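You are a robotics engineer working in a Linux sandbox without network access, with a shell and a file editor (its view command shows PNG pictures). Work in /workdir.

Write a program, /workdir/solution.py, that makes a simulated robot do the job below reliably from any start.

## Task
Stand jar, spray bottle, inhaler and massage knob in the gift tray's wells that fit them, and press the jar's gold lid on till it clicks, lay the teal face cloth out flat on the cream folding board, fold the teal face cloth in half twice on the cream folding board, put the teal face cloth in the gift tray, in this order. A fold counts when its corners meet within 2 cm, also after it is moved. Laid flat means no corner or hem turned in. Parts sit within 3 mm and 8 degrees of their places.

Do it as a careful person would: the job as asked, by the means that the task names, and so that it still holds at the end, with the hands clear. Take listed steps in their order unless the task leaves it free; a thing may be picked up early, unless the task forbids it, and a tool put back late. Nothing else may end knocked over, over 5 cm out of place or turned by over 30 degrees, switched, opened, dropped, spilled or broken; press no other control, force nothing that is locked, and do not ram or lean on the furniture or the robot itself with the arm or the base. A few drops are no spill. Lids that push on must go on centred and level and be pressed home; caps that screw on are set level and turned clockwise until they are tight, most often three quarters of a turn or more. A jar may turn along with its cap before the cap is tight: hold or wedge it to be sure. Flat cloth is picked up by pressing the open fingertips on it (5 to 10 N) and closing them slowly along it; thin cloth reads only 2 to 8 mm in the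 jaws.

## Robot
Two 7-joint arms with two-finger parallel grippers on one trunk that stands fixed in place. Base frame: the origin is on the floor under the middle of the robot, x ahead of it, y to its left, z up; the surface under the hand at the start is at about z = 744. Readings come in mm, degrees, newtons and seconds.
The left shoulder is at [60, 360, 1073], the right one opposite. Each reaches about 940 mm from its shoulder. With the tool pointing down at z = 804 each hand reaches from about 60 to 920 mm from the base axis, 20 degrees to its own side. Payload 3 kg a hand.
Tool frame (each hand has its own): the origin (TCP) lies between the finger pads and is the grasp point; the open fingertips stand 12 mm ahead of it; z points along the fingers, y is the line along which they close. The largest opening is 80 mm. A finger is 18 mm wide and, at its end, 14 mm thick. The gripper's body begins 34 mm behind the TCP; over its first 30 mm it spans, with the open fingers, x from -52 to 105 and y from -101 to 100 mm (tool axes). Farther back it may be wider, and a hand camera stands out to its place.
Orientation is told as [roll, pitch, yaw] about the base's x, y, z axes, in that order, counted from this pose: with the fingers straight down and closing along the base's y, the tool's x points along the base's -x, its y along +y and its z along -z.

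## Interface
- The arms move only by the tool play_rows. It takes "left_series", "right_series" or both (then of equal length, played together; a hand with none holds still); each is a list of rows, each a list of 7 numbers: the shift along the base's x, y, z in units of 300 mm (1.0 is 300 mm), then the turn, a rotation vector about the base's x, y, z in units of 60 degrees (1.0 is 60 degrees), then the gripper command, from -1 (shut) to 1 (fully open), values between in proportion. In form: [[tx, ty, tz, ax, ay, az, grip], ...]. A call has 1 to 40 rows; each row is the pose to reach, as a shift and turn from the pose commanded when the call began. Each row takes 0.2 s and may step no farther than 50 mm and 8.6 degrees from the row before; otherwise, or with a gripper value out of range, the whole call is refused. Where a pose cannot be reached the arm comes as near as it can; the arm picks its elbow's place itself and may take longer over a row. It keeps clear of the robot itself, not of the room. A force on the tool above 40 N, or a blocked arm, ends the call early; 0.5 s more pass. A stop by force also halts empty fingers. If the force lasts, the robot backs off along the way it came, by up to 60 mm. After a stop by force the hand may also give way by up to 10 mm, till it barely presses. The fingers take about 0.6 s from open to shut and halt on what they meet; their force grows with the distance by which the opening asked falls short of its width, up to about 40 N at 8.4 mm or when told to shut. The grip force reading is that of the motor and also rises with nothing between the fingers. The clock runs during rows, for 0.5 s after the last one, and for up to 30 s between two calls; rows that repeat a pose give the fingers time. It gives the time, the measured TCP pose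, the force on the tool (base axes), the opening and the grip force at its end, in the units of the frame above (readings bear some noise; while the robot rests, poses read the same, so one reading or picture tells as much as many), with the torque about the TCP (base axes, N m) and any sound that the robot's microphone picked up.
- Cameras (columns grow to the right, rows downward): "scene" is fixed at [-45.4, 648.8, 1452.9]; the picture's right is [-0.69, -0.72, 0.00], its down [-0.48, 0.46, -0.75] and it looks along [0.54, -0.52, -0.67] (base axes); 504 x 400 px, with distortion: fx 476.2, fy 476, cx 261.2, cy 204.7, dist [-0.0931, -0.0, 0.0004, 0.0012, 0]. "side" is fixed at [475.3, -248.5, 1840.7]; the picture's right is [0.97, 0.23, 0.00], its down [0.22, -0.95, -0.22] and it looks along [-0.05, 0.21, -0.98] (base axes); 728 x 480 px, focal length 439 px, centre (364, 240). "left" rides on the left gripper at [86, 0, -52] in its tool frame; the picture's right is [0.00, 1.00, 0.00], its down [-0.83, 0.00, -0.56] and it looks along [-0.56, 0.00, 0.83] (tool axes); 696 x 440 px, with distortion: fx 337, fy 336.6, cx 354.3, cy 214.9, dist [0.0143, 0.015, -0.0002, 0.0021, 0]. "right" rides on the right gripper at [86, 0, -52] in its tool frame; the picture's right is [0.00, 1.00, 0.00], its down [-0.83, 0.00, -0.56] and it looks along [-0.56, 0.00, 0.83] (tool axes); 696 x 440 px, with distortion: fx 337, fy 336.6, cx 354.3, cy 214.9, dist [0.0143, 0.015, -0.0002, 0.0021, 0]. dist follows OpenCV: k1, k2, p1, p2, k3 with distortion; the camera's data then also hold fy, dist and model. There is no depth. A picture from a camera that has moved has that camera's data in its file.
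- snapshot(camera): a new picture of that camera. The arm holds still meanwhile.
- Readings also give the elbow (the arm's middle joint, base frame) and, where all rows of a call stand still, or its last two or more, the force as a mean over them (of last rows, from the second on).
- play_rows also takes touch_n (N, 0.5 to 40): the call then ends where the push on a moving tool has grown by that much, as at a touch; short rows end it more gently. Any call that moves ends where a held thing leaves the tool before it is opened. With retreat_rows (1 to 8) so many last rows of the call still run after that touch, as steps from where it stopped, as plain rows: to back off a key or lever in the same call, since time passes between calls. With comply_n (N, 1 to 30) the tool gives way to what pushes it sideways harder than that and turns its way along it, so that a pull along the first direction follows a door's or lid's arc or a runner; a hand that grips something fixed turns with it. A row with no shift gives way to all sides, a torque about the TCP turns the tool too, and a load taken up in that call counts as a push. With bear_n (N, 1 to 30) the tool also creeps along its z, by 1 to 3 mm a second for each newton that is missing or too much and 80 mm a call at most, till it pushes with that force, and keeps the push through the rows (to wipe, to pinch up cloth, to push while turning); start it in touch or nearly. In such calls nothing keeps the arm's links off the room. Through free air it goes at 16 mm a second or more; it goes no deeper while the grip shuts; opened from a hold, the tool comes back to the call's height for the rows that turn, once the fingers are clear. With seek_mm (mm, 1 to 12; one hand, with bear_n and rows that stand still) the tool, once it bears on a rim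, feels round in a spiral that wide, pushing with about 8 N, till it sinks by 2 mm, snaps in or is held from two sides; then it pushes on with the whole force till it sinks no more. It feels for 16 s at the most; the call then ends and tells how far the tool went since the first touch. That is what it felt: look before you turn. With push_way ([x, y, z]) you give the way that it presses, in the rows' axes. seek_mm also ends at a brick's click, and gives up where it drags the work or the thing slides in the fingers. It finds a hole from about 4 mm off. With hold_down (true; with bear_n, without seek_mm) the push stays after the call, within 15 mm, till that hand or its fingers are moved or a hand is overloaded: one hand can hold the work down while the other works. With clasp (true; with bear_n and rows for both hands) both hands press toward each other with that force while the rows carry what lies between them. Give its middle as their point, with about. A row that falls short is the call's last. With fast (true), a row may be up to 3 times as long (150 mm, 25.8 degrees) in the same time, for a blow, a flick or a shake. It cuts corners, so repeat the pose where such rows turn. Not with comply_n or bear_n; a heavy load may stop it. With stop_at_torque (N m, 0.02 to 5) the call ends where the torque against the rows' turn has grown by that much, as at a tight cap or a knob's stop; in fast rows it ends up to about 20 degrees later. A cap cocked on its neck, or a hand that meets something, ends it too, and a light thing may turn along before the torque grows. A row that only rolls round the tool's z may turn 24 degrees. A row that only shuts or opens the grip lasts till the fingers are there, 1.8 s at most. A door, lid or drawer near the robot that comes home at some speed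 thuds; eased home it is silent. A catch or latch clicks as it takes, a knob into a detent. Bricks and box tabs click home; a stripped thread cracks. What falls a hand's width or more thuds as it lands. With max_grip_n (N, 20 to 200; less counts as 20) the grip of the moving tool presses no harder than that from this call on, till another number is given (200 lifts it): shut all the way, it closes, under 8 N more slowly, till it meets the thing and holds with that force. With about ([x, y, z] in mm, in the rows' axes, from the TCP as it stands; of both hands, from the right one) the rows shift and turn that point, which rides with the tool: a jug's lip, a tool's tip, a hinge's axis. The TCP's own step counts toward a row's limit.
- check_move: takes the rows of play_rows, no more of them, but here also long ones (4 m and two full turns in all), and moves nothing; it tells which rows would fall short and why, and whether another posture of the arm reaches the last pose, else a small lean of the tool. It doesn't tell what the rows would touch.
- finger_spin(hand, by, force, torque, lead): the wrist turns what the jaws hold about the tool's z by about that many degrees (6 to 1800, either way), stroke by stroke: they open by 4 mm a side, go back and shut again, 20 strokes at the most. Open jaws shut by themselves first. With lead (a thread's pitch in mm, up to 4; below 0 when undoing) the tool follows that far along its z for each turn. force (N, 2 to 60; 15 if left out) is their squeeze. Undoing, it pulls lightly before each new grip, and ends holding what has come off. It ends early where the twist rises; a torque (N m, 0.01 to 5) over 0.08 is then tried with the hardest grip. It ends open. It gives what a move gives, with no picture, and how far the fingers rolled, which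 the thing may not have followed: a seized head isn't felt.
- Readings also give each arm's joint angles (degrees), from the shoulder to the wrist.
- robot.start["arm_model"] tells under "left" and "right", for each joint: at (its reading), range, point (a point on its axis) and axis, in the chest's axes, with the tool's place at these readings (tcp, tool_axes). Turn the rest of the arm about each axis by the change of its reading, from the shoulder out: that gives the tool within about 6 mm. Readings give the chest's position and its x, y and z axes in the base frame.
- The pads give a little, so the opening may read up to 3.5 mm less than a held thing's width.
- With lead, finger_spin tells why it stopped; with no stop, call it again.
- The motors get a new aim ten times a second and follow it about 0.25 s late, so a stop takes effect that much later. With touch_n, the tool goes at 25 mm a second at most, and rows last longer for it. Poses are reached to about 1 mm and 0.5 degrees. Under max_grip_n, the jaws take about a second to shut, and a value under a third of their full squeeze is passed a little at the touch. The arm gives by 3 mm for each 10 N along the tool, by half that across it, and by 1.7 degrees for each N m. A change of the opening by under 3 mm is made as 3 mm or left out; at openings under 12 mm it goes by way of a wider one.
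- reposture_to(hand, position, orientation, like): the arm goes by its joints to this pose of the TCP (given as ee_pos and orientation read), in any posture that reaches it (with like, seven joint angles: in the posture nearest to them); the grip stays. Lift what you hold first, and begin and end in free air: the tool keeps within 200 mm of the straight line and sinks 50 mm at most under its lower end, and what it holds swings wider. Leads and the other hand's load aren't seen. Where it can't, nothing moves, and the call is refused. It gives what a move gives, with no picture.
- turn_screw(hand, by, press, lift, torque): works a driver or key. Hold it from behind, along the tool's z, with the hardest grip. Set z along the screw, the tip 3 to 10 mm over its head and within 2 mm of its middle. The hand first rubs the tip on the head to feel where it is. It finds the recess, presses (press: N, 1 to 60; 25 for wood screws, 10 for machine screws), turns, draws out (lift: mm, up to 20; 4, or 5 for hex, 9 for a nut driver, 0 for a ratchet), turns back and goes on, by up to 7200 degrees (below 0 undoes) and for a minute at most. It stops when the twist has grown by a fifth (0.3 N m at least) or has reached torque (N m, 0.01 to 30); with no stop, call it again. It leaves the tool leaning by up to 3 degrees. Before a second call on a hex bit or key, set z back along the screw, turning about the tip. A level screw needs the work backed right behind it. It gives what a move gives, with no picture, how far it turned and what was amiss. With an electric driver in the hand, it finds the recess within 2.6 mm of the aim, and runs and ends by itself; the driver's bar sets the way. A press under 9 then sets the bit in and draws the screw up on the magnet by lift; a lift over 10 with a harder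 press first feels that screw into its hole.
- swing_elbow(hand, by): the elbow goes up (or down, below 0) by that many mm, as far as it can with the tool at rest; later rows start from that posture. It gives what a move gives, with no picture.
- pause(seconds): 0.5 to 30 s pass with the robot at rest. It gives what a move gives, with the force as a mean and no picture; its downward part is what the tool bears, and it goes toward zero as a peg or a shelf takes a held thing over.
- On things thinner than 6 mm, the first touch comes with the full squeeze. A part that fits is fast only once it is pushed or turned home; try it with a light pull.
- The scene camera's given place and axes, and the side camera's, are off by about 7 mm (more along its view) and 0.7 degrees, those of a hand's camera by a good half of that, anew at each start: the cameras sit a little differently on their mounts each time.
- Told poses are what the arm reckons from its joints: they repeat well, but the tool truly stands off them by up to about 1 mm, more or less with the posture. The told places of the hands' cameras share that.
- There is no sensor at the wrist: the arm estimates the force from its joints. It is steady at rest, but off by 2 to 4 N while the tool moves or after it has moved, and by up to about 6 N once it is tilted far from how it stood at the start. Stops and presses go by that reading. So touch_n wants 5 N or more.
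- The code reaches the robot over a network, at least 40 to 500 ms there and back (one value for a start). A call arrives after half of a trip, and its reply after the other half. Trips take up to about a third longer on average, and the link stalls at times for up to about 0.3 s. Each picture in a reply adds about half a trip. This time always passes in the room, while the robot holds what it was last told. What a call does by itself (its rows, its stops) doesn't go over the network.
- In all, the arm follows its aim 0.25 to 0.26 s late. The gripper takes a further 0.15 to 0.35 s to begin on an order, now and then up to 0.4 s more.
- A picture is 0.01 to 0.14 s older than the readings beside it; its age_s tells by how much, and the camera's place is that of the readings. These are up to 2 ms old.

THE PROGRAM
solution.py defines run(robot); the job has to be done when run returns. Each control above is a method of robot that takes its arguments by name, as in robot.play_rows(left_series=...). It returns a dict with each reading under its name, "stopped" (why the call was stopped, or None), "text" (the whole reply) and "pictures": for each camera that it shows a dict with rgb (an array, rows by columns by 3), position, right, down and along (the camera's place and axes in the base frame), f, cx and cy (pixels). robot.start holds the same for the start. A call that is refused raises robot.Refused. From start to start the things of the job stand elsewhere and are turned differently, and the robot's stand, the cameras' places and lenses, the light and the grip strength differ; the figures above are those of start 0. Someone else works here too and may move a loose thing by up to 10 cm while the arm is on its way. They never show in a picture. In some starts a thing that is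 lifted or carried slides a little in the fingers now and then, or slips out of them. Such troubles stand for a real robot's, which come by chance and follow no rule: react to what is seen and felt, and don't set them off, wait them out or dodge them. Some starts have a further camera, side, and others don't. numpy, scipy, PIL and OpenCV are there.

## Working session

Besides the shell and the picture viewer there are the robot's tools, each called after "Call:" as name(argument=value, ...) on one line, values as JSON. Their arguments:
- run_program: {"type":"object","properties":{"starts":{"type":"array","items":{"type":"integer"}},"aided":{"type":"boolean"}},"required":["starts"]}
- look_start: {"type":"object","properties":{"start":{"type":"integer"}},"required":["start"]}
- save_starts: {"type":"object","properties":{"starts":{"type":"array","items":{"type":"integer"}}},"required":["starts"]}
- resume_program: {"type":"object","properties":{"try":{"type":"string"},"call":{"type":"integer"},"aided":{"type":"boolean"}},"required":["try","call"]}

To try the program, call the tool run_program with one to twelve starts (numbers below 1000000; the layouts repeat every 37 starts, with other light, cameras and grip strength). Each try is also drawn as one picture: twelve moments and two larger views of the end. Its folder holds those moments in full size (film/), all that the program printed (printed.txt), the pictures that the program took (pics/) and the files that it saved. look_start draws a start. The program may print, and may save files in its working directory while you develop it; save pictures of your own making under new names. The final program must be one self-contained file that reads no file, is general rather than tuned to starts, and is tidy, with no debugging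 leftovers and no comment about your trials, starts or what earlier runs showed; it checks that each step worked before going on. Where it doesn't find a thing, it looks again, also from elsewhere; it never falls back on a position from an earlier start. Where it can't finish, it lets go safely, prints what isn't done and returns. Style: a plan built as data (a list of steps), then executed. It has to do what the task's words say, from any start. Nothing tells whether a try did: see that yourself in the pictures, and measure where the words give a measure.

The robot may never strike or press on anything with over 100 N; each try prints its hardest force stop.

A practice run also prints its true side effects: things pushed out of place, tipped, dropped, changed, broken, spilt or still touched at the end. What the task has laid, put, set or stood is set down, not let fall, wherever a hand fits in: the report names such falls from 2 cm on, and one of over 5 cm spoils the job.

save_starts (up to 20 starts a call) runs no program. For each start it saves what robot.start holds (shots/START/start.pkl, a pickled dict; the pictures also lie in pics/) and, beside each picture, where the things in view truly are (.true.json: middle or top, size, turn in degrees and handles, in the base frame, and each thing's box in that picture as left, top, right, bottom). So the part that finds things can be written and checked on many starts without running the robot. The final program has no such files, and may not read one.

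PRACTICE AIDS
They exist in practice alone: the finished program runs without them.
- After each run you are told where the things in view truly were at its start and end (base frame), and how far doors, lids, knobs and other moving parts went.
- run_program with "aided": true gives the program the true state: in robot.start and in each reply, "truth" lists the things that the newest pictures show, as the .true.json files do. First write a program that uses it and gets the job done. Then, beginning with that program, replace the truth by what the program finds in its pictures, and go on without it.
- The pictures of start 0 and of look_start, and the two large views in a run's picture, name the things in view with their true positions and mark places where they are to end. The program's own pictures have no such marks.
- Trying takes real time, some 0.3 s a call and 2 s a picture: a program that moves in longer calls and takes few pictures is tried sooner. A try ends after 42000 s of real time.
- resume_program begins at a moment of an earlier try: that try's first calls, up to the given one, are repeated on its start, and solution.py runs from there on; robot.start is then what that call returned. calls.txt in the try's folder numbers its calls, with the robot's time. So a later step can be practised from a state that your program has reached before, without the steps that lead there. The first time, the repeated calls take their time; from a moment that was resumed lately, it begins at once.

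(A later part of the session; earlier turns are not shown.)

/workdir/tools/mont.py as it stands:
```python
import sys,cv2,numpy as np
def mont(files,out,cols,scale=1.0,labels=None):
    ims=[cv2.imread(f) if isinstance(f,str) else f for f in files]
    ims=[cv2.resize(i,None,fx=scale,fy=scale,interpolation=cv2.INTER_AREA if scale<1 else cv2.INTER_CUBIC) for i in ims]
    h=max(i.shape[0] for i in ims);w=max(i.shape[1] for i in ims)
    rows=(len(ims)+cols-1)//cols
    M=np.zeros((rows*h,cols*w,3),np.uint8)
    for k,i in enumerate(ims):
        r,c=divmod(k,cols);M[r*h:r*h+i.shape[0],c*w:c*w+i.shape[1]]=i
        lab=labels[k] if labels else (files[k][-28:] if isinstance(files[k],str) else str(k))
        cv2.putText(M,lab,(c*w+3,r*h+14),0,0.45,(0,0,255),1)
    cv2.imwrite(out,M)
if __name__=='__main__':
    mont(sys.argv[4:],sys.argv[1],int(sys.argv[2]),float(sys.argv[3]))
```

```bash
cd /workdir; cat src/65_rigid.py
```

```text
# ---------------------------------------------------------------- packing the round things

TRIES = 16

# What a hand carries. In the tool frame, `held` is its stance, and `rest` the foot and axes that are to be set upright.
Load = namedtuple("Load", "hand thing held rest pattern")


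class Packer(Worker):
    """Brings the round things to their places, by way of the board where one hand cannot do it alone."""

    def pack(self, thing):
        for _ in range(TRIES):
            if self.at_place(thing):
                if self.accept(thing):
                    return True
                continue
            moved, spot, grasp = self.next_transfer(thing)
            if self.take(moved, grasp):
                if spot is None and self.arms.width(grasp.hand) < moved.grip_width + 1.5:
                    self.put_lid_on() if thing is LID else self.put_in_well()
                if self.load:
                    self.set_down(spot)
        raise Trouble(f"the {thing.name} did not get to its place")

    def at_place(self, thing):
        stance = self.room.stances[thing]
        return stands(stance) and dist(stance.p, self.place_of(thing)) < 5

    def next_transfer(self, thing):
        """What to move next for this thing's sake: (which thing, spot on the board or None for its place, grasp)."""
        room = self.room
        here, goal, without = room.stances[thing], self.place_of(thing), (JAR,) if thing is LID else ()
        options = [(cost, None, take) for cost, take, _ in room.transfers(thing, here, goal, without)[:1]
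                   if room.stands_level(thing, here)]
        staged = any(dist(thing.middle(here)[:2], spot[:2]) < 20 for spot in room.free_spots(thing))
        if not (options and (staged or options[0][0] < 70)):
            for spot in room.free_spots(thing):
                there = room.transfers(thing, here, spot) if dist(here.p, spot) > 20 or not stands(here) else []
                onward = there and room.transfers(thing, upright(spot), goal, without)
                if onward:
                    options.append((there[0][0] + onward[0][0] + 40, spot, there[0][1]))
                    if there[0][2].cost + onward[0][1].cost < 60:
                        break
        if not stands(here) and not (staged and options):
            for spot in room.free_spots(thing)[:3]:
                options += [(cost + 250, spot, take) for cost, take, _ in room.transfers(thing, here, spot, laying=True)[:1]]
        _, spot, take = min(options, key=first, default=(0, None, None))
        if take and take.cost < 100:
            return thing, spot, take
        neighbours = [t for t in room.stances if t is not thing and t not in self.placed and dist(room.stances[t].p, here.p) < 170]
        for other in sorted(neighbours, key=lambda t: dist(room.stances[t].p, here.p)):
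            eased = min((g.cost for hand in HANDS for g in room.grasps(hand, thing, here, (other,))), default=math.inf)
            if take is None or eased < take.cost - 50:
                for aside in reversed(room.free_spots(other)):
                    for _, taking, putting in room.transfers(other, room.stances[other], aside)[:1]:
                        if dist(aside, here.p) > 170 and putting.cost < 60:
                            return other, aside, taking
        if take is None:
            raise Trouble(f"no hand finds room to move the {thing.name}")
        return thing, spot, take

    def take(self, thing, grasp):
        """Grip the thing. Returns whether it is in the hand."""
        arms, room, hand, opening = self.arms, self.room, grasp.hand, thing.grip_width + GRIP_SLACK
        expected = room.stances[thing]
        pose = room.grasp_pose(thing, expected, grasp.lean, grasp.yaw)
        rise = thing.hull(expected)[:, 2].max() - pose.p[2] + FINGERTIP + 8
        above = shifted(pose, (rise + 25) * UP)
        stop = self.travel(hand, above, opening)
        view = arms.look(hand)
        self.note_things(view)
        seen = self.note_thing(view, thing)
        if not seen:
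            self.search_thing(thing)
        stance = room.stances[thing]
        if dist(stance.p, expected.p) > 8 or abs(tilt(stance) - tilt(expected)) > 8:
            return False
        if not seen:
            stop = self.travel(hand, above, opening)
        pose = room.grasp_pose(thing, stance, grasp.lean, grasp.yaw)
        if not (stop or arms.go(hand, shifted(pose, rise * UP)) or arms.go(hand, pose, touch_n=9)):
            arms.grip(hand, 0.0)
            if -5 < arms.width(hand) - thing.grip_width < 8:
                view, across_jaws = arms.look(hand), pose.R[:, 1]
                axis = stance.R[:, 2]
                R = turn(np.cross(across_jaws, axis), math.degrees(math.asin(axis @ across_jaws))) @ stance.R
                stance = fit_outline([view], thing, Pose(thing.middle(stance) - thing.height / 2 * R[:, 2], R), reaches=(4.0, 2.0))
                held = relative(view.hand, stance)
                self.load = Load(hand, thing, held, held, Pattern(view, thing, stance))
                del room.stances[thing]
                return True
            arms.grip(hand, opening)
        room.failures.append((stance.p, grasp))
        arms.go(hand, shifted(arms.pose(hand), (rise + 25) * UP))
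        return False

    def load_stance(self):
        return absolute(self.arms.pose(self.load.hand), self.load.held)

    def carry(self, base, height, without=()):
        """Bring the load to that height over `base` and look at it. Returns the picture, or None."""
        hand, thing, held, rest, _ = self.load
        put = self.room.putting(hand, thing, rest, base, without)
        if put.cost == math.inf:
            return None
        stop = self.travel(hand, holding_pose(rest, put.yaw, base + height * UP), 0.0, load=thing.hull(held), step=32.0)
        view = self.look_at_load()
        return None if stop else view

    def look_at_load(self):
        """A picture, by which a load that has slid is measured anew; None if it is lost."""
        hand, thing, held, rest, pattern = self.load
        if self.arms.dropped(hand):
            self.let_go()
            self.search_thing(thing)
            return None
        view = self.arms.look(hand)
        drop = pattern.drop(view, self.load_stance())
        log('inhand', thing.name, drop) #DBG
        if abs(drop) > 1.5:
            slid = -drop * held.R[:, 2]
            self.load = self.load._replace(held=shifted(held, slid), rest=shifted(rest, slid))
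        thing.shadow(view, self.load_stance(), view.hidden)
        return view

    def let_go(self, stance=None):
        """Open the jaws a little and rise clear of the load, which is to be left at that stance."""
        arms, hand, thing = self.arms, self.load.hand, self.load.thing
        self.room.stances[thing], self.load = stance or self.load_stance(), None
        arms.grip(hand, thing.grip_width + 12)
        arms.go(hand, shifted(arms.pose(hand), (thing.height - thing.grip_height + FINGERTIP + 30) * UP))

    def lower(self, base, beyond):
        """Bring the load's foot to just over `base`, and on down till it touches."""
        arms, hand, rest = self.arms, self.load.hand, self.load.rest
        yaw = angles_of(arms.pose(hand).R)[0]
        heights = [h for h in (20, 5) if h < absolute(arms.pose(hand), rest).p[2] - base[2] or h == 5]
        if arms.go(hand, *(holding_pose(rest, yaw, base + h * UP) for h in heights)) is None:
            arms.go(hand, holding_pose(rest, yaw, base - beyond * UP), touch_n=6)

    def feel_in(self, mouth, depth):
        """Lower the load over or into a mouth, trying places round it while it meets the rim. Returns whether it went."""
        arms, hand = self.arms, self.load.hand
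        for offset in at_height([(0, 0), *2.5 * ring(6)[[0, 3, 1, 4, 2, 5]]], 0):
            self.lower(mouth + offset, depth + 4)
            log('depth', self.load_stance().p - mouth + depth * UP) #DBG
            if arms.dropped(hand):
                return True
            if self.load_stance().p[2] > mouth[2] - 3.5:
                self.look_at_load()
            if self.load_stance().p[2] < mouth[2] - 3.5:
                return True
            arms.go(hand, shifted(arms.pose(hand), 7 * UP))
        arms.go(hand, shifted(arms.pose(hand), 30 * UP))
        return False

    def set_down(self, spot=None):
        """Stand the load on the board: on that spot, else on the first that will do; failing that, lay it there."""
        thing = self.load.thing
        for laying, base in itertools.product((False, True), ([] if spot is None else [spot]) + self.room.free_spots(thing)):
            if laying:
                self.load = self.load._replace(rest=on_its_side(thing, self.load.held))
            if self.carry(base, 25):
                self.lower(base, 10)
                self.let_go(upright(base))
                if laying:
                    self.search_thing(thing)
            if self.load is None:
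                return
        raise Trouble(f"the {thing.name} could not be set down")

    def find_tray_again(self):
        """Look from higher up for a tray that is no longer where it was."""
        hand, thing, held = self.load[:3]
        self.follow(hand, self.room.viewpoint(hand, at_height(self.room.tray.middle, RIM_Z), 330) or PARK[hand], 0.0,
                    load=thing.hull(held), step=32.0)
        view = self.look_at_load()
        return view is not None and self.note_tray(view)

    def over_place(self, height, aim, without=()):
        """Carry the load over its place, which `aim` measures in a picture. Returns that place, or None."""
        thing = self.load.thing
        for _ in range(3):
            expected = self.place_of(thing)
            view = self.carry(expected, height, without)
            if view is None:
                return None
            place = aim(view)
            if place is not None and dist(place, expected) < 8:
                return place
            if place is None and not self.find_tray_again():
                return None
        return None

    def put_in_well(self):
        thing = self.load.thing
        well = self.over_place(70, lambda view: self.place_of(thing) if self.note_tray(view, thing.name) else None)
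        if well is not None and self.feel_in(at_height(well, INSERT_Z), INSERT_Z - well[2]):
            self.let_go(upright(well))

    def seat_on_jar(self, view):
        jar = fit_outline([view], JAR, self.room.stances[JAR], lowest=INSERT_Z + 2)
        return jar.p + LID_SEAT * UP if edge_match(view, JAR, jar, INSERT_Z + 2) > 0.7 else None

    def put_lid_on(self):
        arms, hand = self.arms, self.load.hand
        seat = self.over_place(60, self.seat_on_jar, (JAR,))
        arms.sounds.clear()
        if seat is not None and self.feel_in(seat + (JAR.height - LID_SEAT) * UP, JAR.height - LID_SEAT + 2):
            if not arms.dropped(hand):
                arms.press(hand, 12, 6)
            self.let_go(upright(self.place_of(LID)))

    def press_lid(self):
        """Bear on the lid's middle with shut fingers till it clicks."""
        arms, room = self.arms, self.room
        for _ in range(3):
            lid = room.stances[LID]
            ways = [(grasp.cost + dist(arms.pose(hand).p, lid.p) / 30, grasp) for hand in HANDS for grasp in room.grasps(hand, LID, lid)]
            if "snap" in arms.sounds or not ways:
                break
            _, hand, lean, yaw = min(ways)[1]
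            R = tool(yaw, -lean)
            offset = LID.height * UP - R @ (9 * np.clip(lean / 5, -1, 1), 0, FINGERTIP)
            self.travel(hand, Pose(lid.p + offset + 45 * UP, R), 60.0)
            view = arms.look(hand)
            with self.hiding(view, LID):
                seen = confirm(view, LID, lid)[1]
            log('lid seen', seen and seen.p - lid.p) #DBG
            if seen is None or dist(seen.p, lid.p) > 6:
                if not self.accept(LID):
                    return False
                seen = lid = room.stances[LID]
                self.travel(hand, Pose(lid.p + offset + 45 * UP, R), 60.0)
            on_top = Pose(at_height((seen.p + lid.p) / 2, lid.p[2]) + offset, R)
            arms.go(hand, shifted(on_top, 25 * UP), shifted(on_top, 7 * UP), opening=0.0)
            arms.go(hand, shifted(on_top, -3 * UP), touch_n=8)
            arms.press(hand, 30, 8)
            if "snap" not in arms.sounds:
                arms.go(hand, shifted(arms.pose(hand), -9 * UP), step=1.5, ease=False)
            arms.go(hand, shifted(on_top, 50 * UP))
        if "snap" not in arms.sounds:
            print("No click was heard from the lid.")
        return True

    def sits_home(self, view, thing):
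        place = self.place_of(thing)
        with self.hiding(view, thing):
            stance = fit_outline([view], thing, upright(place), lowest=INSERT_Z + 2)
            edges = edge_match(view, thing, stance, INSERT_Z + 2)
            tinted = tint_match(view, thing, stance) if place[2] + thing.tinted[1] > RIM_Z else 1.0
        log('home', thing.name, stance.p - place, round(edges, 2), round(tinted, 2)) #DBG
        return edges > 0.7 and tinted > 0.4 and dist(stance.p, place) < 4.5

    def accept(self, thing):
        """Check in two pictures, aslant and from above, that the thing is at its place; if not, find out where it is."""
        place = self.place_of(thing)
        hands = sorted(HANDS, key=lambda hand: dist(self.arms.pose(hand).p, place))
        self.placed.add(thing)
        self.room.stances[thing] = upright(place)
        votes = [self.sits_home(self.arms.look(hands[0]), thing)]
        for yaw, aslant in ((0, 0), (-SIDE[hands[0]] * 60, 25), (0, 25)):
            view = self.view_of(self.place_of(thing), 240, hands, yaw, aslant)
            votes.append(self.sits_home(view, thing) or self.note_tray(view) and self.sits_home(view, thing))
            if sum(votes) == 2:
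                return True
        self.placed.discard(thing)
        self.search_thing(thing)
        return False

    def see_tray(self):
        """Look down on the tray's wells and bring its place up to date. Returns the picture."""
        for _ in range(2):
            wells = at_height(self.room.tray.point((0, INSERT_FROM)), RIM_Z)
            view = self.view_of(wells, 260, self.nearest_hands(wells))
            if self.note_tray(view) and self.room.tray.covers(wells):
                break
            with contextlib.suppress(Trouble):
                self.search(self.note_tray, wells[:2] - self.room.board, "gift tray")
        return view

    def check_things(self):
        view = self.see_tray()
        return all(self.sits_home(view, thing) or self.accept(thing) for thing in THINGS[1:])

    def empty_hands(self):
        """Set down what is still held."""
        with contextlib.suppress(Trouble):
            if self.load:
                self.set_down()
        if self.load:
            pose = self.arms.pose(self.load.hand)
            self.arms.go(self.load.hand, Pose(at_height(pose.p, TABLE_Z + FINGERTIP), pose.R), touch_n=6)
            self.let_go()
```

```bash
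cd /workdir; cat src/35_cloth.py; cat dev/debug.py; cat dev/sabotage.py
```

```text
# ---------------------------------------------------------------- the cloth

CLOTH_SIDE = 296.0
CLOTH_Z = 748.0
STRIPE = (18.0, 30.0)       # from the striped hem
CORNER_INSET = 14.0         # a pinch lies this far along the hem from its corner

Pinch = namedtuple("Pinch", "edge inward")      # a point of the outline, and the direction into the cloth


class Corner(namedtuple("Corner", "tip hems")):
    """A free corner, with the directions of its striped hem and of its plain one."""

    def pinch(self, hem):
        return Pinch(self.tip + CORNER_INSET * self.hems[hem], self.hems[1 - hem])


def corner_parts(hems, step):
    """The patches round a corner with these hems, as weights: two of teal, one of the stripe, two beside the cloth."""
    half = round(48 / step)
    offsets = np.stack(np.meshgrid(*[np.arange(-half, half + 1) * step] * 2, indexing="ij"), -1)
    along, inward = np.moveaxis(offsets @ hems.T, -1, 0)
    near = (along > 3) & (along < 24)
    parts = (near & (inward > 3) & (inward < STRIPE[0] - 3), near & (inward > STRIPE[1] + 3) & (inward < STRIPE[1] + 9),
             near & (inward > STRIPE[0] + 3) & (inward < STRIPE[1] - 3),
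             (along > -8) & (along < -2.5) & (inward > -6) & (inward < 32),
             (inward > -8) & (inward < -2.5) & (along > -6) & (along < 24))
    return [np.float32(part / part.sum()) for part in parts]


class Cloth:
    """The cloth as a picture shows it from above."""

    def __init__(self, plan, teal, shape):
        self.plan, self.teal, self.shape = plan, teal, shape
        contour = max(cv2.findContours(shape.astype(np.uint8), cv2.RETR_EXTERNAL, cv2.CHAIN_APPROX_NONE)[0], key=len)
        self.outline = ndimage.gaussian_filter1d(plan.place(contour[:, 0, ::-1]), 1.5, axis=0, mode="wrap")
        self.area = shape.sum() * plan.step ** 2
        self.middle = plan.grid[shape].mean(0)
        self.whole = not (ndimage.binary_dilation(shape, iterations=4) & ~plan.seen).any()

    def corners(self):
        """The corners that lie free, known by their right angle and the end of a stripe."""
        rows, columns = (slice(max(c.min() - 35, 0), c.max() + 35) for c in np.nonzero(self.shape))
        shapes = [np.array([direction(a), side * across(direction(a))]) for a in range(0, 360, 6) for side in (-1, 1)]
        beside = self.plan.seen & ~self.shape
        maps = [np.float32(m[rows, columns]) for m in (self.teal, self.teal, self.shape & ~self.teal, beside, beside)]
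        scores = np.array([np.prod([cv2.filter2D(m, -1, part, borderType=cv2.BORDER_CONSTANT)
                                    for m, part in zip(maps, corner_parts(hems, self.plan.step))], 0) for hems in shapes])
        found = []
        for _ in range(6):
            best, row, column = np.unravel_index(scores.argmax(), scores.shape)
            if scores[best, row, column] < 0.85:
                break
            top, left = max(row - 12, 0), max(column - 12, 0)
            window = scores[:, top:row + 13, left:column + 13]
            alike, down, right = np.nonzero(window > scores[best, row, column] - 0.04)
            tip = self.plan.place([rows.start + top + down.mean(), columns.start + left + right.mean()])
            found.append(Corner(tip, np.array([unit(hem) for hem in np.mean([shapes[k] for k in alike], 0)])))
            window[:] = 0
        return found

    def covers(self, points):
        return self.plan.read(self.shape.astype(np.float32), points) > 0.5

    def pinch_near(self, xy):
        """The pinch at the point of the outline that is nearest to xy."""
        edge = self.outline[np.linalg.norm(self.outline - xy, axis=1).argmin()]
        around = edge + 25 * ring(36)
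        return Pinch(edge, unit((around[self.covers(around)] - edge).sum(0)))

    def bulges(self):
        """Pinches where the outline juts out, the sharpest first."""
        filled = self.covers(self.outline[:, None] + 30 * ring(36)).mean(1) - np.linalg.norm(self.outline - self.middle, axis=1) / 1500
        peaks = np.nonzero(filled == ndimage.minimum_filter1d(filled, 45, mode="wrap"))[0]
        return [self.pinch_near(self.outline[k]) for k in sorted(peaks, key=lambda k: filled[k])]

    def ends(self):
        """Pinches at the two points of the outline that lie farthest apart."""
        points = self.outline[::3]
        lengths = np.linalg.norm(points[:, None] - points, axis=-1)
        return [self.pinch_near(points[k]) for k in np.unravel_index(lengths.argmax(), lengths.shape)]

    def hem_run(self, corner, hem):
        """How far one of a corner's hems runs on in the open, about straight."""
        for length in range(30, 140, 5):
            point = corner.tip + length * corner.hems[hem]
            pinch = self.pinch_near(point)
            if dist(pinch.edge, point) > 3 + 0.1 * length or pinch.inward @ corner.hems[1 - hem] < 0.85:
                break
        return length

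    def box(self, ahead):
        """The corners of the smallest rectangle round the cloth: near right, far right, far left, near left."""
        points = cv2.boxPoints(cv2.minAreaRect(self.outline.astype(np.float32))).astype(float)
        along = max((unit(b - a) for a, b in zip(points, np.roll(points, 1, 0))), key=lambda side: side @ ahead)
        return np.array([max(points, key=lambda p: p @ (x * along + y * across(along))) for x, y in ((-1, -1), (1, -1), (1, 1), (-1, 1))])

    def square(self):
        """The tips of the four corners, ordered as those of the box, if the cloth lies flat; else None."""
        if len(self.corners) != 4:
            return None
        tips = np.array([min((corner.tip for corner in self.corners), key=lambda tip: dist(tip, p)) for p in self.box((1, 0))])
        sides = np.linalg.norm(tips - np.roll(tips, 1, 0), axis=1)
        diagonals = np.linalg.norm(tips[:2] - tips[2:], axis=1) / math.sqrt(2)
        inside = tips + 12 * np.array([unit(tips.mean(0) - tip) for tip in tips])
        filled = self.covers(np.linspace(inside, np.roll(inside, 1, 0), 40)).all()
        return tips if filled and min(*sides, *diagonals) > CLOTH_SIDE - 16 else None

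    def blocks(self):
        """Columns as high as the cloth may be heaped."""
        depth = ndimage.distance_transform_edt(self.shape)[::20, ::20] * self.plan.step
        highest = 80 if self.area < 0.4 * CLOTH_SIDE ** 2 else 40
        return [Block(*xy, 0, 0, 0, 20, TABLE_Z + min(25 + 1.3 * d, highest), True)
                for xy, d in zip(self.plan.grid[::20, ::20][depth > 6], depth[depth > 6])]


def sight_cloth(view, low, high, z=CLOTH_Z):
    """The largest patch of the cloth that the view shows between these bounds, or None."""
    plan = Plan(view, low, high, z, 1.5)
    teal = ndimage.binary_opening((likeness(plan.colour, *TEAL) > 0.3) & plan.seen, iterations=1)
    labels, count = ndimage.label(ndimage.binary_fill_holes(cv2.morphologyEx(teal.astype(np.uint8), cv2.MORPH_CLOSE, disc(8))))
    areas = np.bincount(labels.ravel(), minlength=2)[1:] * plan.step ** 2
    return Cloth(plan, teal, labels == areas.argmax() + 1) if areas.max() > 2500 else None


def corner_spread(view, box, corner, z):
    """How far apart the layers' tips lie at this corner of a folded cloth's box; infinite if they don't lie orderly.

    The outline shows the tips that stick out, and the end of the stripe that of the top layer.
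    """
    tip = box[corner]
    outward = np.array([unit(tip - box[corner - 1]), unit(tip - box[(corner + 1) % 4])])
    plan = Plan(view, tip - 150, tip + 150, z, 0.75)
    near = (np.abs((tip - plan.grid) @ outward.T - 45) < 60).all(-1)
    teal = ndimage.binary_opening((likeness(plan.colour, *TEAL) > 0.3) & plan.seen, iterations=2)
    if (teal & near).sum() < 4000:
        return math.inf
    level = plan.colour[..., 2]
    pale = (cv2.morphologyEx(teal.astype(np.uint8), cv2.MORPH_CLOSE, disc(13)) > 0) & (level > np.median(level[teal]) + 0.3)
    even = ndimage.gaussian_gradient_magnitude(level, 1.0) < 0.022
    labels, count = ndimage.label(ndimage.binary_opening(pale & even & near & ~teal, iterations=2))
    if not count:
        return math.inf
    stripe = plan.grid[labels == np.bincount(labels.ravel())[1:].argmax() + 1]
    along = np.linalg.svd(stripe - stripe.mean(0), full_matrices=False)[2][0]
    along, aside = sorted((way * np.sign(way @ outward.sum(0)) for way in (along, across(along))), key=lambda way: -abs(way @ along))
    reach = stripe @ along
    tips = [stripe[reach > reach.max() - 8].mean(0) + 3.5 * along + (np.mean(STRIPE) + 3) * aside]
    points = plan.grid[teal & near] - 2 * outward.sum(0)
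    tips += [points[(points @ (direction(angle) @ outward)).argmax()] for angle in (25, 65)]
    log('tips', np.ptp(reach), *tips) #DBG
    return max(dist(a, b) for a, b in itertools.combinations(tips, 2))


# ================= development only
import time as _time, pickle as _pickle, traceback as _tb
np.set_printoptions(precision=1, suppress=True, linewidth=200)
def log(*a):
    with open('log.txt', 'a') as f: print(*a, file=f)
_calls = [0]
class _Robot:
    def __init__(s, r): s.r = r; s.start = r.start; s.Refused = r.Refused
    def __getattr__(s, name):
        def call(**kw):
            t0 = _time.time(); _calls[0] += 1
            try: r = getattr(s.r, name)(**kw)
            except s.Refused as e: log('REFUSED', name, e); _calls[0] -= 1; raise
            if r.get('clock', 0) > _last.get('limit', 1300): raise RuntimeError('time limit')
            if name == 'snapshot':
                tr = r.get('truth') or []
                c = [t for t in tr if t['name'] == 'teal face cloth']
                _last['truth'] = tr
                log(f'#{_calls[0]} look', kw['camera'], *[(t['own_corners'], t['lies_open'], t['top_z']) for t in c if _last.get('cloth')])
            elif 'clock' in r and 'left_ee_pos' in r:
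                hs = [h for h in HANDS if h + '_series' in kw or kw.get('hand') == h] or HANDS
                o = {k: v for k, v in kw.items() if not k.endswith('series')}
                log(f"#{_calls[0]} [{r['clock']:.1f} +{_time.time()-t0:.0f}s]", len(kw.get(hs[0] + '_series', [])), o or '', *[f"{h[0].upper()} {r[h+'_ee_pos']} {r[h+'_orientation']} w{r[h+'_width']} g{r[h+'_gripper_force']} F{r[h+'_ft_force']} J{np.round(r[h+'_joint angles']).astype(int).tolist()}" for h in hs], r['stopped'] or '', *[(k, v) for k, v in r.items() if 'sound' in k or 'heard' in k or 'out of reach' in k])
            else: log(f'#{_calls[0]}', name, r['text'][:300])
            return r
        return call
_last = {'cloth': True}
def _wrap(cls, name):
    f = getattr(cls, name)
    def show(a):
        if isinstance(a, Thing): return a.name
        if isinstance(a, Pose): return f'P{a.p}'
        if isinstance(a, Grasp): return f'G({a.cost:.0f},{a.hand},{a.lean},{a.yaw})'
        if isinstance(a, Handling): return f'H({a.cost:.0f},' + ' '.join(f'{h[0]}{p.edge}{heading(p.inward):.0f}' for h, p in a.pinches.items()) + f' n{len(next(iter(a.paths.values()))) if a.paths else 0})'
        if isinstance(a, Cloth): return f'Cloth(area {a.area/CLOTH_SIDE**2:.2f} whole {a.whole} ' + ' '.join(f'{c.tip}{heading(c.hems[0]):.0f}/{heading(c.hems[1]):.0f}' for c in a.corners) + ')'
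        if isinstance(a, (tuple, list)) and not hasattr(a, '_fields'): return '(' + ', '.join(show(x) for x in a) + ')'
        if isinstance(a, dict): return str(list(a))
        if isinstance(a, (View, Plan)) or callable(a): return type(a).__name__
        if isinstance(a, float): return f'{a:.2f}'
        return str(a)[:160]
    def g(self, *a, **k):
        log('>', name, *map(show, a)); r = f(self, *a, **k); log('<', name, show(r)); return r
    setattr(cls, name, g)
_look = Arms.look
def _look2(self, hand):
    v = _look(self, hand); w = _last.get('worker')
    _pickle.dump(dict(clock=self.reading['clock'], extra={k: getattr(w, k) for k in ('side',) if hasattr(w, k)}, hand=hand, pose=tuple(v.hand), opening=v.opening, cams={h: c.__dict__ for h, c in self.cameras.items()}, truth=_last.get('truth'),
                      board=w and w.room and w.room.board, tray=w and w.room and w.room.tray and tuple(w.room.tray)), open(f'v{_calls[0]:03d}.pkl', 'wb'))
    v.number = _calls[0]
    return v
Arms.look = _look2
_init = Worker.__init__
def _init2(self, robot): _init(self, robot); _last['worker'] = self
Worker.__init__ = _init2
for _c in [c for c in list(globals().values()) if isinstance(c, type) and issubclass(c, Worker)]:
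    for _n in list(_c.__dict__):
        if callable(_c.__dict__[_n]) and _n not in ('__init__', 'park', 'follow', 'travel', 'nearest_hands', 'place_of', 'holding_pose', 'still_holds', 'view_of', 'note_things', 'note_thing', 'note_cloth', 'let_go', 'load_stance', 'handling', 'drape', 'flat_middle', 'turn_over', 'stowing', 'untwist_', 'sheet_plans', 'triangle_plans', 'trail_plans', 'second_folds', 'first_fold', 'foldings', 'stowings', 'hiding', 'at_place', 'see_box', 'fit_tray', 'look_at_load', 'sits_home', 'lower', 'over_place') and not _n.startswith('_'): _wrap(_c, _n)
_release = Folder.release
def _release2(self, hands, opening):
    if _last.get('shots', False):
        for h in hands: self.arms.look(h)
    _release(self, hands, opening)
Folder.release = _release2
PLAN = [s._replace(action=getattr(Folder, s.action.__name__)) for s in PLAN]
_run = run
def run(robot):
    try: _run(_Robot(robot))
    except Exception: log(_tb.format_exc()); print(_tb.format_exc()[-300:])

# rigid things only; each thing is dropped once on its way
import random as _random
PLAN = PLAN[:8]
_last.update(cloth=False, limit=900, dropped=set())
_carry = Folder.carry
def _carry2(self, base, height, without=()):
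    thing, arms = self.load.thing, self.arms
    r = _random.Random(str(arms.reading['clock']) + thing.name)
    if thing in _last['dropped'] or height < 50: return _carry(self, base, height, without)
    _last['dropped'].add(thing)
    if r.random() < 0.4: return _carry(self, base, height, without)
    play = arms.play
    def play2(tracks, **o):
        hand = self.load.hand
        if hand not in tracks or len(tracks[hand]) < 4: return play(tracks, **o)
        arms.play = play
        t = tracks[hand]; k = int(len(t) * r.uniform(0.15, 1.0) ** 0.7); k = min(max(k, 2), len(t))
        play({hand: t[:max(k - 3, 1)]}); play({hand: [(p, 70.0) for p, _ in t[max(k - 3, 1):k]] + [(t[k - 1][0], 70.0)] * 2})
        log('SABOTAGE', thing.name, k, len(t), arms.pose(hand).p)
        return play({hand: [(t[k - 1][0], 0.0)] * 6}) or 'dropped'
    arms.play = play2
    try: return _carry(self, base, height, without)
    finally: arms.play = play
Folder.carry = _carry2
```

```bash
cd /workdir; cat src/70_fold.py
```

```text
# ---------------------------------------------------------------- spreading, folding and stowing the cloth

ROUNDS = 20
MEETING = 16.0      # the farthest that the tips of a good fold are seen to lie apart
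HALF, QUARTER = (156, 302), (158, 158)      # the sides of the folded cloth

FIRST_SKEW = 7.0    # the first fold is made askew, since the second one leaves its outer layer short

# A pinch: the jaws' opening; how far inside the edge its middle lies; the roll that brings the outer finger down
# beside the layers; how far it draws the cloth toward the edge; how far beyond the TCP the edge falls when let go;
# and the least width that the jaws read with all layers in them.
Bite = namedtuple("Bite", "opening depth roll drag lead least")
RIDGE = Bite(CLOTH_BITE, 0, 0, 0, 0, 2)
ONE_LAYER = Bite(CLOTH_BITE, 16, 4, 12, 32, 2)
CORNER_TIP = Bite(32.0, 12, 5, 10, 23, 2)
TWO_LAYERS = Bite(CLOTH_BITE, 16, 8, 15, 31, 6.4)
FOUR_LAYERS = Bite(56.0, 24, 12, 0, 34, 8.5)

Handling = namedtuple("Handling", "cost pinches bite paths")     # each path begins with the pose of its pinch


def has_sides(box, sides):
    return bool((np.abs(np.linalg.norm(box[1:3] - box[:2], axis=1) - sides) < 20).all())


def best(plans, good_enough=45):
    """The first of these plans that is good enough, else the best."""
    found = []
    for plan in plans:
        found.append(plan)
        if plan.cost < good_enough:
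            break
    return min(found, key=first)


class Folder(Packer):
    """Handles the cloth: each move is planned from a fresh picture, and judged by the next."""

    def __init__(self, robot):
        super().__init__(robot)
        self.cloth = None
        self.misses = []
        self.side = None        # where the second fold leaves the corners: 1 at the left, -1 at the right

    def see_cloth(self, near=None):
        """Look straight down on the whole cloth."""
        room = self.room
        if near is None:
            near = np.mean([block[:2] for block in room.cloth], 0) if room.cloth else room.board
        for _ in range(3):
            cloth = self.note_cloth(self.view_of(at_height(near, BOARD_Z), 450)) \
                or self.search(self.note_cloth, near - room.board, "face cloth")
            aside, near = dist(cloth.middle, near), cloth.middle
            if aside < (90 if cloth.whole else 10):
                break
        self.cloth = cloth
        return cloth

    def handling(self, pinches, ways, bite=ONE_LAYER):
        """The best way for hands to make these pinches and pass these (point, turn about the vertical)."""
        options = {hand: [] for hand in pinches}
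        for hand, pinch in pinches.items():
            missed = sum(60 for place in self.misses if dist(place, pinch.edge) < 20)
            for yaw, (cost, pose) in {yaw: (cost, pose) for cost, yaw, pose in self.room.pinching(hand, pinch, bite)[::-1]}.items():
                if all(abs(yaw + change) < 172 for _, change in ways[hand]):
                    costs, poses = zip(*(self.room.reaching(hand, point, yaw + change) for point, change in ways[hand]))
                    options[hand].append((cost + missed + max(costs), [pose, *poses]))
        found = [Handling(math.inf, pinches, bite, None)]
        for choice in itertools.product(*options.values()):
            paths = {hand: path for hand, (_, path) in zip(options, choice)}
            gap = min(hands_apart(dict(zip(paths, poses)), bite.opening) for poses in zip(*paths.values())) if len(paths) > 1 else 99
            if gap > 18:
                found.append(Handling(sum(map(first, choice)) + max(45 - gap, 0), pinches, bite, paths))
        return min(found, key=first)

    def pinch(self, plan):
        """Take hold of the cloth. Returns whether all hands of the plan have it."""
        arms, poses = self.arms, {}
        if len(plan.paths) == 1:
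            self.park(OTHER[next(iter(plan.paths))])
        for hand, (edge, inward) in plan.pinches.items():
            stop = self.follow(hand, shifted(plan.paths[hand][0], 90 * UP), plan.bite.opening)
            close = sight_cloth(arms.look(hand), edge - 70, edge + 70)
            found = close and (edge if plan.bite is RIDGE and close.covers(edge[None]) else close.pinch_near(edge).edge)
            log('pinch error', close and found - edge) #DBG
            if stop or close is None or dist(found, edge) > 14:
                self.misses.append(edge)
                return False
            poses[hand] = shifted(plan.paths[hand][0], at_height(inward * ((found - edge) @ inward), 0))
        arms.move({hand: [shifted(pose, 22 * UP)] for hand, pose in poses.items()})
        for hand, pose in poses.items():
            arms.go(hand, shifted(pose, -6 * UP), touch_n=5)
        shares = (1, 1, 1, 0.7, 0.4, 0, 0)
        arms.play({hand: [(arms.pose(hand), plan.bite.opening * share) for share in shares] for hand in poses}, bear_n=6)
        missed = [plan.pinches[hand].edge for hand in poses if arms.width(hand) < plan.bite.least]
        if missed:
            self.misses += missed
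            arms.move({hand: [shifted(arms.pose(hand), 10 * UP)] for hand in poses})
            self.release(poses, plan.bite.opening)
        return not missed

    def release(self, hands, opening):
        arms = self.arms
        arms.play({hand: [(arms.pose(hand), opening)] for hand in hands})
        arms.move({hand: [shifted(arms.pose(hand), 90 * UP)] for hand in hands}, step=30.0)

    def handle(self, plan, halt=None, step=30.0):
        """Pinch, carry and let go as planned, resting at the pose `halt`. Returns whether all went through."""
        arms = self.arms
        if plan.cost == math.inf:
            raise Trouble("the hands find no way to take the face cloth")
        if not self.pinch(plan):
            return False
        stop = None
        if halt:
            stop = arms.move({hand: path[1:halt + 1] for hand, path in plan.paths.items()}, step=step)
            if not stop:
                arms.play({hand: [(path[halt], 0.0)] * 5 for hand, path in plan.paths.items()})
        if not stop:
            stop = arms.move({hand: path[(halt or 0) + 1:] for hand, path in plan.paths.items()}, step=step)
        if stop and any(arms.width(hand) > 2 for hand in plan.paths):
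            arms.move({hand: [shifted(arms.pose(hand), 30 * UP), shifted(path[-1], 70 * UP), shifted(path[-1], 15 * UP)]
                       for hand, path in plan.paths.items()}, step=step)
        self.release(plan.paths, plan.bite.opening)
        self.misses.clear()
        return not stop

    # Spreading. Hung from any point, the cloth trails a corner; hung from a corner, the opposite one; hung from a
    # corner and from a point beside the opposite one, two neighbouring corners; and hung from these it is flat.

    def flat_middle(self):
        return self.room.board + (-22, np.clip((170 - self.room.board[1]) / 4, -22, 22))

    def lay_flat(self):
        moves = ((self.sheet_plans, self.flat_middle()), (self.triangle_plans, self.room.board + (-60, 30)),
                 (self.trail_plans, self.room.board + (-60, 50)))
        near, history = None, []
        for _ in range(ROUNDS):
            cloth = self.see_cloth(near)
            tips = cloth.square()
            if tips is not None and (np.abs(tips - self.room.board) < BOARD_HALF).all():
                cost, self.side = min(self.foldings(tips))
                if cost < math.inf:
                    return True
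            for plans, place in moves:
                plan = None if history[-3:] == [plans] * 3 else min(plans(cloth), key=first, default=None)
                if plan and plan.cost < 650:
                    history.append(plans)
                    near = place if self.handle(plan, halt=3) else None
                    break
            else:
                history.clear()
        raise Trouble("the face cloth did not come to lie flat")

    def drape(self, pinches, span, depth, end):
        """Lift the cloth with both hands `span` apart, and draw it from the table's near edge up to `end`."""
        line = pinches["left"].edge - pinches["right"].edge
        change, start = wrap(90 - heading(line)), self.room.low[0] - 10
        middle = (pinches["left"].edge + pinches["right"].edge) / 2
        ways = {}
        for hand, (edge, inward) in pinches.items():
            y = end[1] + SIDE[hand] * span / 2
            halfway = (middle + (start, end[1])) / 2 + SIDE[hand] * np.linalg.norm(line) / 2 * direction(90 - change / 2)
            ways[hand] = [(at_height(edge + 15 * inward, BOARD_Z + 80), 0), (at_height(halfway, BOARD_Z + 0.8 * depth), change / 2)]
            ways[hand] += [(np.array([x, y, BOARD_Z + height]), change) for x, height in (
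                (start, depth + 30), (start + 100, depth - 35), (max(end[0] - 90, start + 150), 85), (end[0], 26))]
        return self.handling(pinches, ways)

    def sheet_plans(self, cloth):
        """Take a corner, and the one at the other end of its hem."""
        for corner, hem in itertools.product(cloth.corners, (0, 1)):
            along, inward = corner.hems[hem], corner.hems[1 - hem]
            ends = [(50 * (other_hem != hem) + 50 * (other.hems[1 - other_hem] @ inward < 0.3), other.tip, other.pinch(other_hem))
                    for other in cloth.corners for other_hem in (0, 1) if -other.hems[other_hem] @ unit(other.tip - corner.tip) > 0.8]
            ends += [(120, bulge.edge, bulge) for bulge in cloth.bulges()[:3] if unit(bulge.edge - corner.tip) @ along > 0.96]
            for doubt, tip, pinch in ends:
                length, line = dist(tip, corner.tip), unit(tip - corner.tip)
                doubt += CLOTH_SIDE - length + 2 * max(55 - cloth.hem_run(corner, 1 - hem), 0)
                if line @ along > 0.8 and 0.72 < length / CLOTH_SIDE < 1.04 and abs(line[1]) > 0.35 and doubt < 220:
                    pinches = dict(zip(HANDS, sorted((corner.pinch(hem), pinch), key=lambda p: -p.edge[1])))
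                    plan = self.drape(pinches, CLOTH_SIDE - 2 * CORNER_INSET - 10, CLOTH_SIDE - 20,
                                      self.flat_middle() + (CLOTH_SIDE / 2 - ONE_LAYER.lead, 0))
                    yield plan._replace(cost=plan.cost + doubt)

    def triangle_plans(self, cloth):
        """Take one end of a long-drawn cloth, and its edge beside the other end."""
        left, right = sorted(cloth.ends(), key=lambda pinch: -pinch.edge[1])
        if dist(left.edge, right.edge) < 1.12 * CLOTH_SIDE or unit(left.edge - right.edge)[1] < 0.35:
            return
        for hand, end, other in (("right", right, left), ("left", left, right)):
            places = [(200, end.edge + 80 * spin(angle) @ unit(other.edge - end.edge)) for angle in (-40, 40)]
            for corner, hem in itertools.product(cloth.corners, (0, 1)):
                run = min(cloth.hem_run(corner, hem) - 15, 100)
                if dist(corner.tip, end.edge) < 45 and run >= 45:
                    places.append((2 * (100 - run), corner.tip + run * corner.hems[hem]))
            for doubt, place in places:
                beside = cloth.pinch_near(place)
                span = max(dist(other.edge, beside.edge) - 25, CLOTH_SIDE)
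                end = self.room.board + (60, span / 2 - 90) - np.clip((self.room.board[1] - 75) / 150, 0, 1) * np.array([45, 55])
                plan = self.drape({hand: beside, OTHER[hand]: other}, span, 250, end)
                yield plan._replace(cost=plan.cost + doubt + 50 * (hand == "left"))

    def trail_plans(self, cloth):
        """Take a corner, a bulge or any of the cloth, and draw it out from the board's near right to its far left."""
        start, way = self.room.board + (-175, -140), direction(62)
        holds = [(0, Pinch(corner.tip + 4 * corner.hems.sum(0), unit(corner.hems.sum(0))), ONE_LAYER) for corner in cloth.corners]
        holds += [(100 + 15 * rank, pinch, ONE_LAYER) for rank, pinch in enumerate(cloth.bulges()[:5])]
        holds += [(300, Pinch(cloth.middle + 30 * way, -way), RIDGE) for way in ring(8)]
        for (penalty, pinch, bite), hand in itertools.product(holds, HANDS):
            for extra, change in ((0, wrap(heading(-way) - heading(pinch.inward))), (30, wrap(heading(way) - heading(pinch.inward), 180))):
                ways = [(at_height(pinch.edge + 20 * pinch.inward, BOARD_Z + 90), 0),
                        (at_height(0.7 * pinch.edge + 0.3 * start, BOARD_Z + 390), change / 2)]
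                ways += [(at_height(start + along * way, BOARD_Z + height), change)
                         for along, height in ((0, 430), (20, 370), (130, 345), (270, 255), (370, 130), (415, 34))]
                plan = self.handling({hand: pinch}, {hand: ways}, bite)
                yield plan._replace(cost=plan.cost + penalty + extra)
            if plan.cost < 40 and hand == HANDS[0]:
                return

    # Folding and stowing.

    def turn_over(self, pinches, targets, bite, height):
        """Bring pinched edges over onto their targets, letting go at that height."""
        ways = {}
        for hand, (edge, inward) in pinches.items():
            start, end = edge + 16 * inward, targets[hand] - (bite.drag + bite.lead) * unit(targets[hand] - edge)
            ways[hand] = [(at_height(start + share * (end - start), BOARD_Z + up), 0)
                          for share, up in ((0.1, 65), (0.35, 105), (0.65, 105), (0.92, height + 30), (1, height))]
        return self.handling(pinches, ways, bite)

    def first_fold(self, tips, side):
        """Both hands bring the near corners onto the far ones. The second fold is to go to that side."""
        pinches, targets = {}, {}
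        for hand, (near, far, other) in zip(HANDS, (tips[[3, 2, 0]], tips[[0, 1, 3]])):
            inset = CORNER_INSET * unit(other - near)
            pinches[hand] = Pinch(near + inset, unit(far - near))
            targets[hand] = far + inset + side * FIRST_SKEW * unit(tips[2] - tips[1])
        return self.turn_over(pinches, targets, CORNER_TIP, 28)

    def second_folds(self, box, side):
        """One hand brings a short edge onto the one at that side, holding it near its two corners."""
        ahead = unit(box[1] - box[0])
        for inset, hand in itertools.product((45, 60, 30, 80, 100), HANDS):
            edge, target = (box[1:3] - inset * ahead)[::side]
            plan = self.turn_over({hand: Pinch(edge, unit(target - edge))}, {hand: target + 4 * ahead}, TWO_LAYERS, 36)
            yield plan._replace(cost=plan.cost + 2 * abs(inset - 45))

    def stowings(self, box, side):
        """One hand takes the folded cloth beside its four corners and draws it across the compartment."""
        tray, ahead = self.room.tray, unit(box[1] - box[0])
        middle, tip, aside = tray.point(COMPARTMENT), box[1 + (side > 0)], side * across(ahead)
        holds = [(1.5 * (inset - 28), Pinch(tip - inset * ahead, -aside)) for inset in (28, 45, 65, 85)]
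        holds += [(50 + 1.5 * (inset - 28), Pinch(tip - inset * aside, -ahead)) for inset in (28, 50, 75)]
        for (penalty, pinch), hand in itertools.product(sorted(holds, key=first), HANDS):
            offset = box.mean(0) - pinch.edge - FOUR_LAYERS.lead * pinch.inward
            for change in sorted((wrap(tray.yaw + angle - heading(ahead)) for angle in range(0, 360, 90)), key=abs):
                back = spin(change) @ offset
                ways = [(at_height(box.mean(0) + share * offset, BOARD_Z + height), 0) for share, height in ((-0.6, 100), (0.6, 265))]
                ways += [(at_height(middle + share * back, TRAY_FLOOR_Z + height), change)
                         for share, height in ((1.3, 265), (1.3, 215), (0.9, 165), (0, 110), (-0.8, 62), (-1, 36))]
                plan = self.handling({hand: pinch}, {hand: ways}, FOUR_LAYERS)
                yield plan._replace(cost=plan.cost + penalty + 0.2 * abs(change))

    def foldings(self, tips):
        """For each side to which the second fold may go, what the folding and stowing of a flat cloth would cost."""
        half = np.array([tips[:2].mean(0), tips[1], tips[2], tips[2:].mean(0)]) - 10 * unit(tips[1] - tips[0])
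        for side in (-1, 1):
            quarter = (half + half[[3, 2, 2, 3] if side > 0 else [0, 1, 1, 0]]) / 2 - 10 * side * unit(tips[2] - tips[1])
            costs = [self.first_fold(tips, side).cost, best(self.second_folds(half, side)).cost, best(self.stowings(quarter, side)).cost]
            yield sum(costs), side

    def corners_meet(self, box, corner, allowance=0.0):
        """Look straight down on a corner of the folded cloth: do the tips of its layers lie together?"""
        tip = at_height(box[corner], BOARD_Z + 14)
        spread = corner_spread(self.view_of(tip, 210, self.nearest_hands(tip)), box, corner, tip[2])
        log('close look', round(spread, 1)) #DBG
        return spread < min(MEETING + allowance + self.setbacks / 2, 20)

    def see_box(self, near, ahead=(1, 0)):
        box = self.see_cloth(near).box(ahead)
        log('box', *box, dist(box[0], box[1]), dist(box[1], box[2]), self.cloth.area) #DBG
        return box

    def fold_once(self):
        tips = self.cloth.square()
        self.handle(self.first_fold(tips, self.side), step=24.0)
        box = self.see_box(tips[1:3].mean(0) - (70, 0))
        return has_sides(box, HALF) and self.corners_meet(box, 1, 3) and self.corners_meet(box, 2, 3)

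    def fold_again(self):
        box = self.cloth.box((1, 0))
        for _ in range(3):
            done = self.handle(best(self.second_folds(box, self.side)), step=24.0)
            box = self.see_box(box.mean(0) + (0, done * self.side * CLOTH_SIDE / 4))
            if done or not has_sides(box, HALF):
                break
        return has_sides(box, QUARTER) and self.corners_meet(box, 1 + (self.side > 0))

    def stow(self):
        box = self.cloth.box((1, 0))
        self.see_tray()
        for _ in range(3):
            plan = best(self.stowings(box, self.side))
            if self.handle(plan, halt=4, step=24.0):
                break
            box = self.see_box(box.mean(0))
            if not has_sides(box, QUARTER):
                return False
        self.see_tray()
        tray, (path,) = self.room.tray, plan.paths.values()
        box = self.see_box(tray.point(COMPARTMENT), spin(angles_of(path[-1].R)[0] - angles_of(path[0].R)[0]) @ (box[1] - box[0]))
        inside = (np.abs(tray.local(self.cloth.outline) - COMPARTMENT) < COMPARTMENT_HALF + 8).all()
        log('inside', inside, np.abs(tray.local(self.cloth.outline) - COMPARTMENT).max(0)) #DBG
        return inside and has_sides(box, QUARTER) and self.corners_meet(box, 1 + (self.side > 0), 2)
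```

```bash
cd /workdir; cat tools/off.py; cat scratch/t54.py; cat tools/crop.py; cat tools/rig.sh; ls runs | tr '\n' ' '
```

```text
import sys,json,glob,os,time,re,pickle
sys.path.insert(0,'/workdir/tools')
from mont import mont
import numpy as np, cv2
np.set_printoptions(precision=2,suppress=True,linewidth=200)
import types,builtins
builtins.log=lambda *a:None
sol=types.ModuleType('sol'); sys.modules['sol']=sol
for f in sorted(glob.glob('/workdir/src/*.py')):
    exec(compile(open(f).read(),f,'exec'),sol.__dict__)
globals().update({k:v for k,v in sol.__dict__.items() if not k.startswith('__')})
def pic(f):
    d=json.load(open(f[:-4]+'.json')); d['rgb']=cv2.cvtColor(cv2.imread(f),cv2.COLOR_BGR2RGB); return d
def run8(d):
    m=json.load(open(d+'/meta.json')); fs=[f for f in sorted(glob.glob(d+'/pics/*.png')) if not os.path.basename(f).startswith('000')]
    out=[]
    for f,(c,tag,p,R) in zip(fs,m['tags']):
        v=View(pic(f),Pose(np.array(p),np.array(R)),80); v.f=f
        out.append((c,tag,v))
    return out,m['T']
def bgr(i): return cv2.cvtColor(i,cv2.COLOR_RGB2BGR)
def cal8(d):
    vs,T=run8(d)
    b=find_board([v for c,tag,v in vs if tag=='survey'])
    Bs={}
    for h in HANDS:
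        cam=Camera([v for c,tag,v in vs if c==h and tag in('survey','cal')],b); assert cam.fits
        Bs[h]=cam.board
        for c,tag,v in vs:
            if c==h: cam.adopt(v)
    return vs,T,Bs
NAMES=dict(zip(['green balm jar','sealed spray bottle','white inhaler stick','wooden massage knob','gold lid'],THINGS))
def truth(n):
    T={}
    for f in glob.glob(f'/workdir/shots/{n}/**/*.true.json',recursive=True):
        d=json.load(open(f)); d=d if isinstance(d,list) else d.get('things',d)
        for t in d: T[t['name']]=t
    return T
def room_of(n):
    T=truth(n); B=np.array(T['cream folding board']['top'][:2]); r=Room(B); t=T['brown gift tray']; r.tray=Tray(np.array(t['centre'][:2]),t['yaw'])
    for k,th in NAMES.items(): r.stances[th]=upright([*T[k]['centre'][:2],740])
    return r
def looks(d):
    """{debug call number: (View, record)} of a run."""
    ps=sorted(glob.glob(d+'/v*.pkl'),key=lambda f:int(os.path.basename(f)[1:-4])); fs=sorted([f for f in glob.glob(d+'/pics/*.png') if not os.path.basename(f).startswith('000') and ('left' in f[-9:] or 'right' in f[-10:])],key=lambda f:int(os.path.basename(f).split('_')[0]))
    return {int(os.path.basename(p)[1:-4]):(p,f) for p,f in zip(ps,fs[len(fs)-len(ps):])}
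def load(d,n):
    p,f=looks(d)[n]; r=pickle.load(open(p,'rb'))
    v=View(pic(f),Pose(*r['pose']),r['opening']); v.f=f
    cams=r['cams'] if r['hand'] in r['cams'] else pickle.load(open(list(looks(d).values())[-1][0],'rb'))['cams']
    c=Camera.__new__(Camera); c.__dict__.update(cams[r['hand']]); c.adopt(v)
    return v,r
import sys; sys.path.insert(0,'/workdir/tools')
from off import *
d='/workdir/runs/025_start31'
for n in (150,154):
    v,r=load(d,n); room=Room(r['board']); room.tray=Tray(*r['tray'])
    T=[t for t in r['truth'] if 'inhaler stick' in t['name']][0]; s=upright([*T['centre'][:2],744])
    s=fit_outline([v],INHALER,s); print(n,s.p,edge_match(v,INHALER,s),tint_match(v,INHALER,s),tinted_pixels(v,INHALER).sum())
    print([(INHALER.middle(g).round(),round(tilt(g))) for g in guess_stances(v,INHALER,room.floor_at)])
"""crop.py run:call:thing ... : crops round the thing's true place -> scratch/m.png"""
import sys; sys.path.insert(0,'/workdir/tools')
from off import *
ims=[];labs=[]
for a in sys.argv[1:]:
    d,n,name=a.split(':'); d='/workdir/runs/'+d
    for n in n.split(','):
        v,r=load(d,int(n)); T=[t for t in r['truth'] if name in t['name'] and 'box' not in t['name'] and 'rub' not in t['name']][0]
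        c=v.project(np.array(T['centre'],float)); h=int(np.clip(60/v.pixel_size(T['centre']),40,200))
        im=cv2.getRectSubPix(bgr(v.rgb),(2*h,2*h),tuple(np.clip(c,0,(695,439)).tolist()))
        ims.append(cv2.resize(im,(280,280),interpolation=cv2.INTER_CUBIC)); labs.append(f"{d.split('start')[1]} #{n} z{T['centre'][2]:.0f}")
mont(ims,'/workdir/scratch/m.png',5,1.0,labs)
#!/bin/bash
# rig.sh run [from-pattern]
grep -E "^SABOTAGE|^examine|^> (take|set_down|search_thing|empty|press_lid|check)|^< (take|accept|feel_in)|REFUSED|Error|force on the tool (rose|was|above)|above 40|left the tool|^> pack" /workdir/runs/$1/log.txt | sed -E 's/\.0\b//g; s/ +/ /g; s/^(#[0-9]+).*(above 40|left the tool).*/\1 \2/; s/^> //; s/^< take True/+/; s/^< take False/-/; s/^< accept /acc:/; s/^< feel_in /in:/; s/(spray|massage|gold) //g; s/(\.[0-9])[0-9]+/\1/g; s/examine 0 .*/ex0/' | tr '\n' ';' | cut -c1-${2:-2500}; echo
002_start1 004_start0 005_start0 005_start2 005_start6 005_start9 006_start0 007_start0 007_start10 007_start18 007_start7 008_start0 008_start1 008_start11 008_start14 008_start26 008_start28 008_start5 008_start8 009_start25 010_start0 010_start1 010_start17 010_start28 010_start34 010_start8 011_start0 012_start17 013_start0 013_start1 013_start17 013_start28 013_start34 013_start8 014_start0 014_start1 014_start17 014_start26 014_start28 014_start34 015_start28 016_start0 017_start0 018_start0 019_start0 020_start0 021_start0 022_start0 023_start12 023_start14 023_start16 023_start2 023_start21 023_start24 023_start26 023_start28 023_start3 023_start5 023_start7 023_start9 024_start0 025_start0 025_start1 025_start13 025_start14 025_start18 025_start22 025_start26 025_start29 025_start31 025_start33 025_start4 025_start7 
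```

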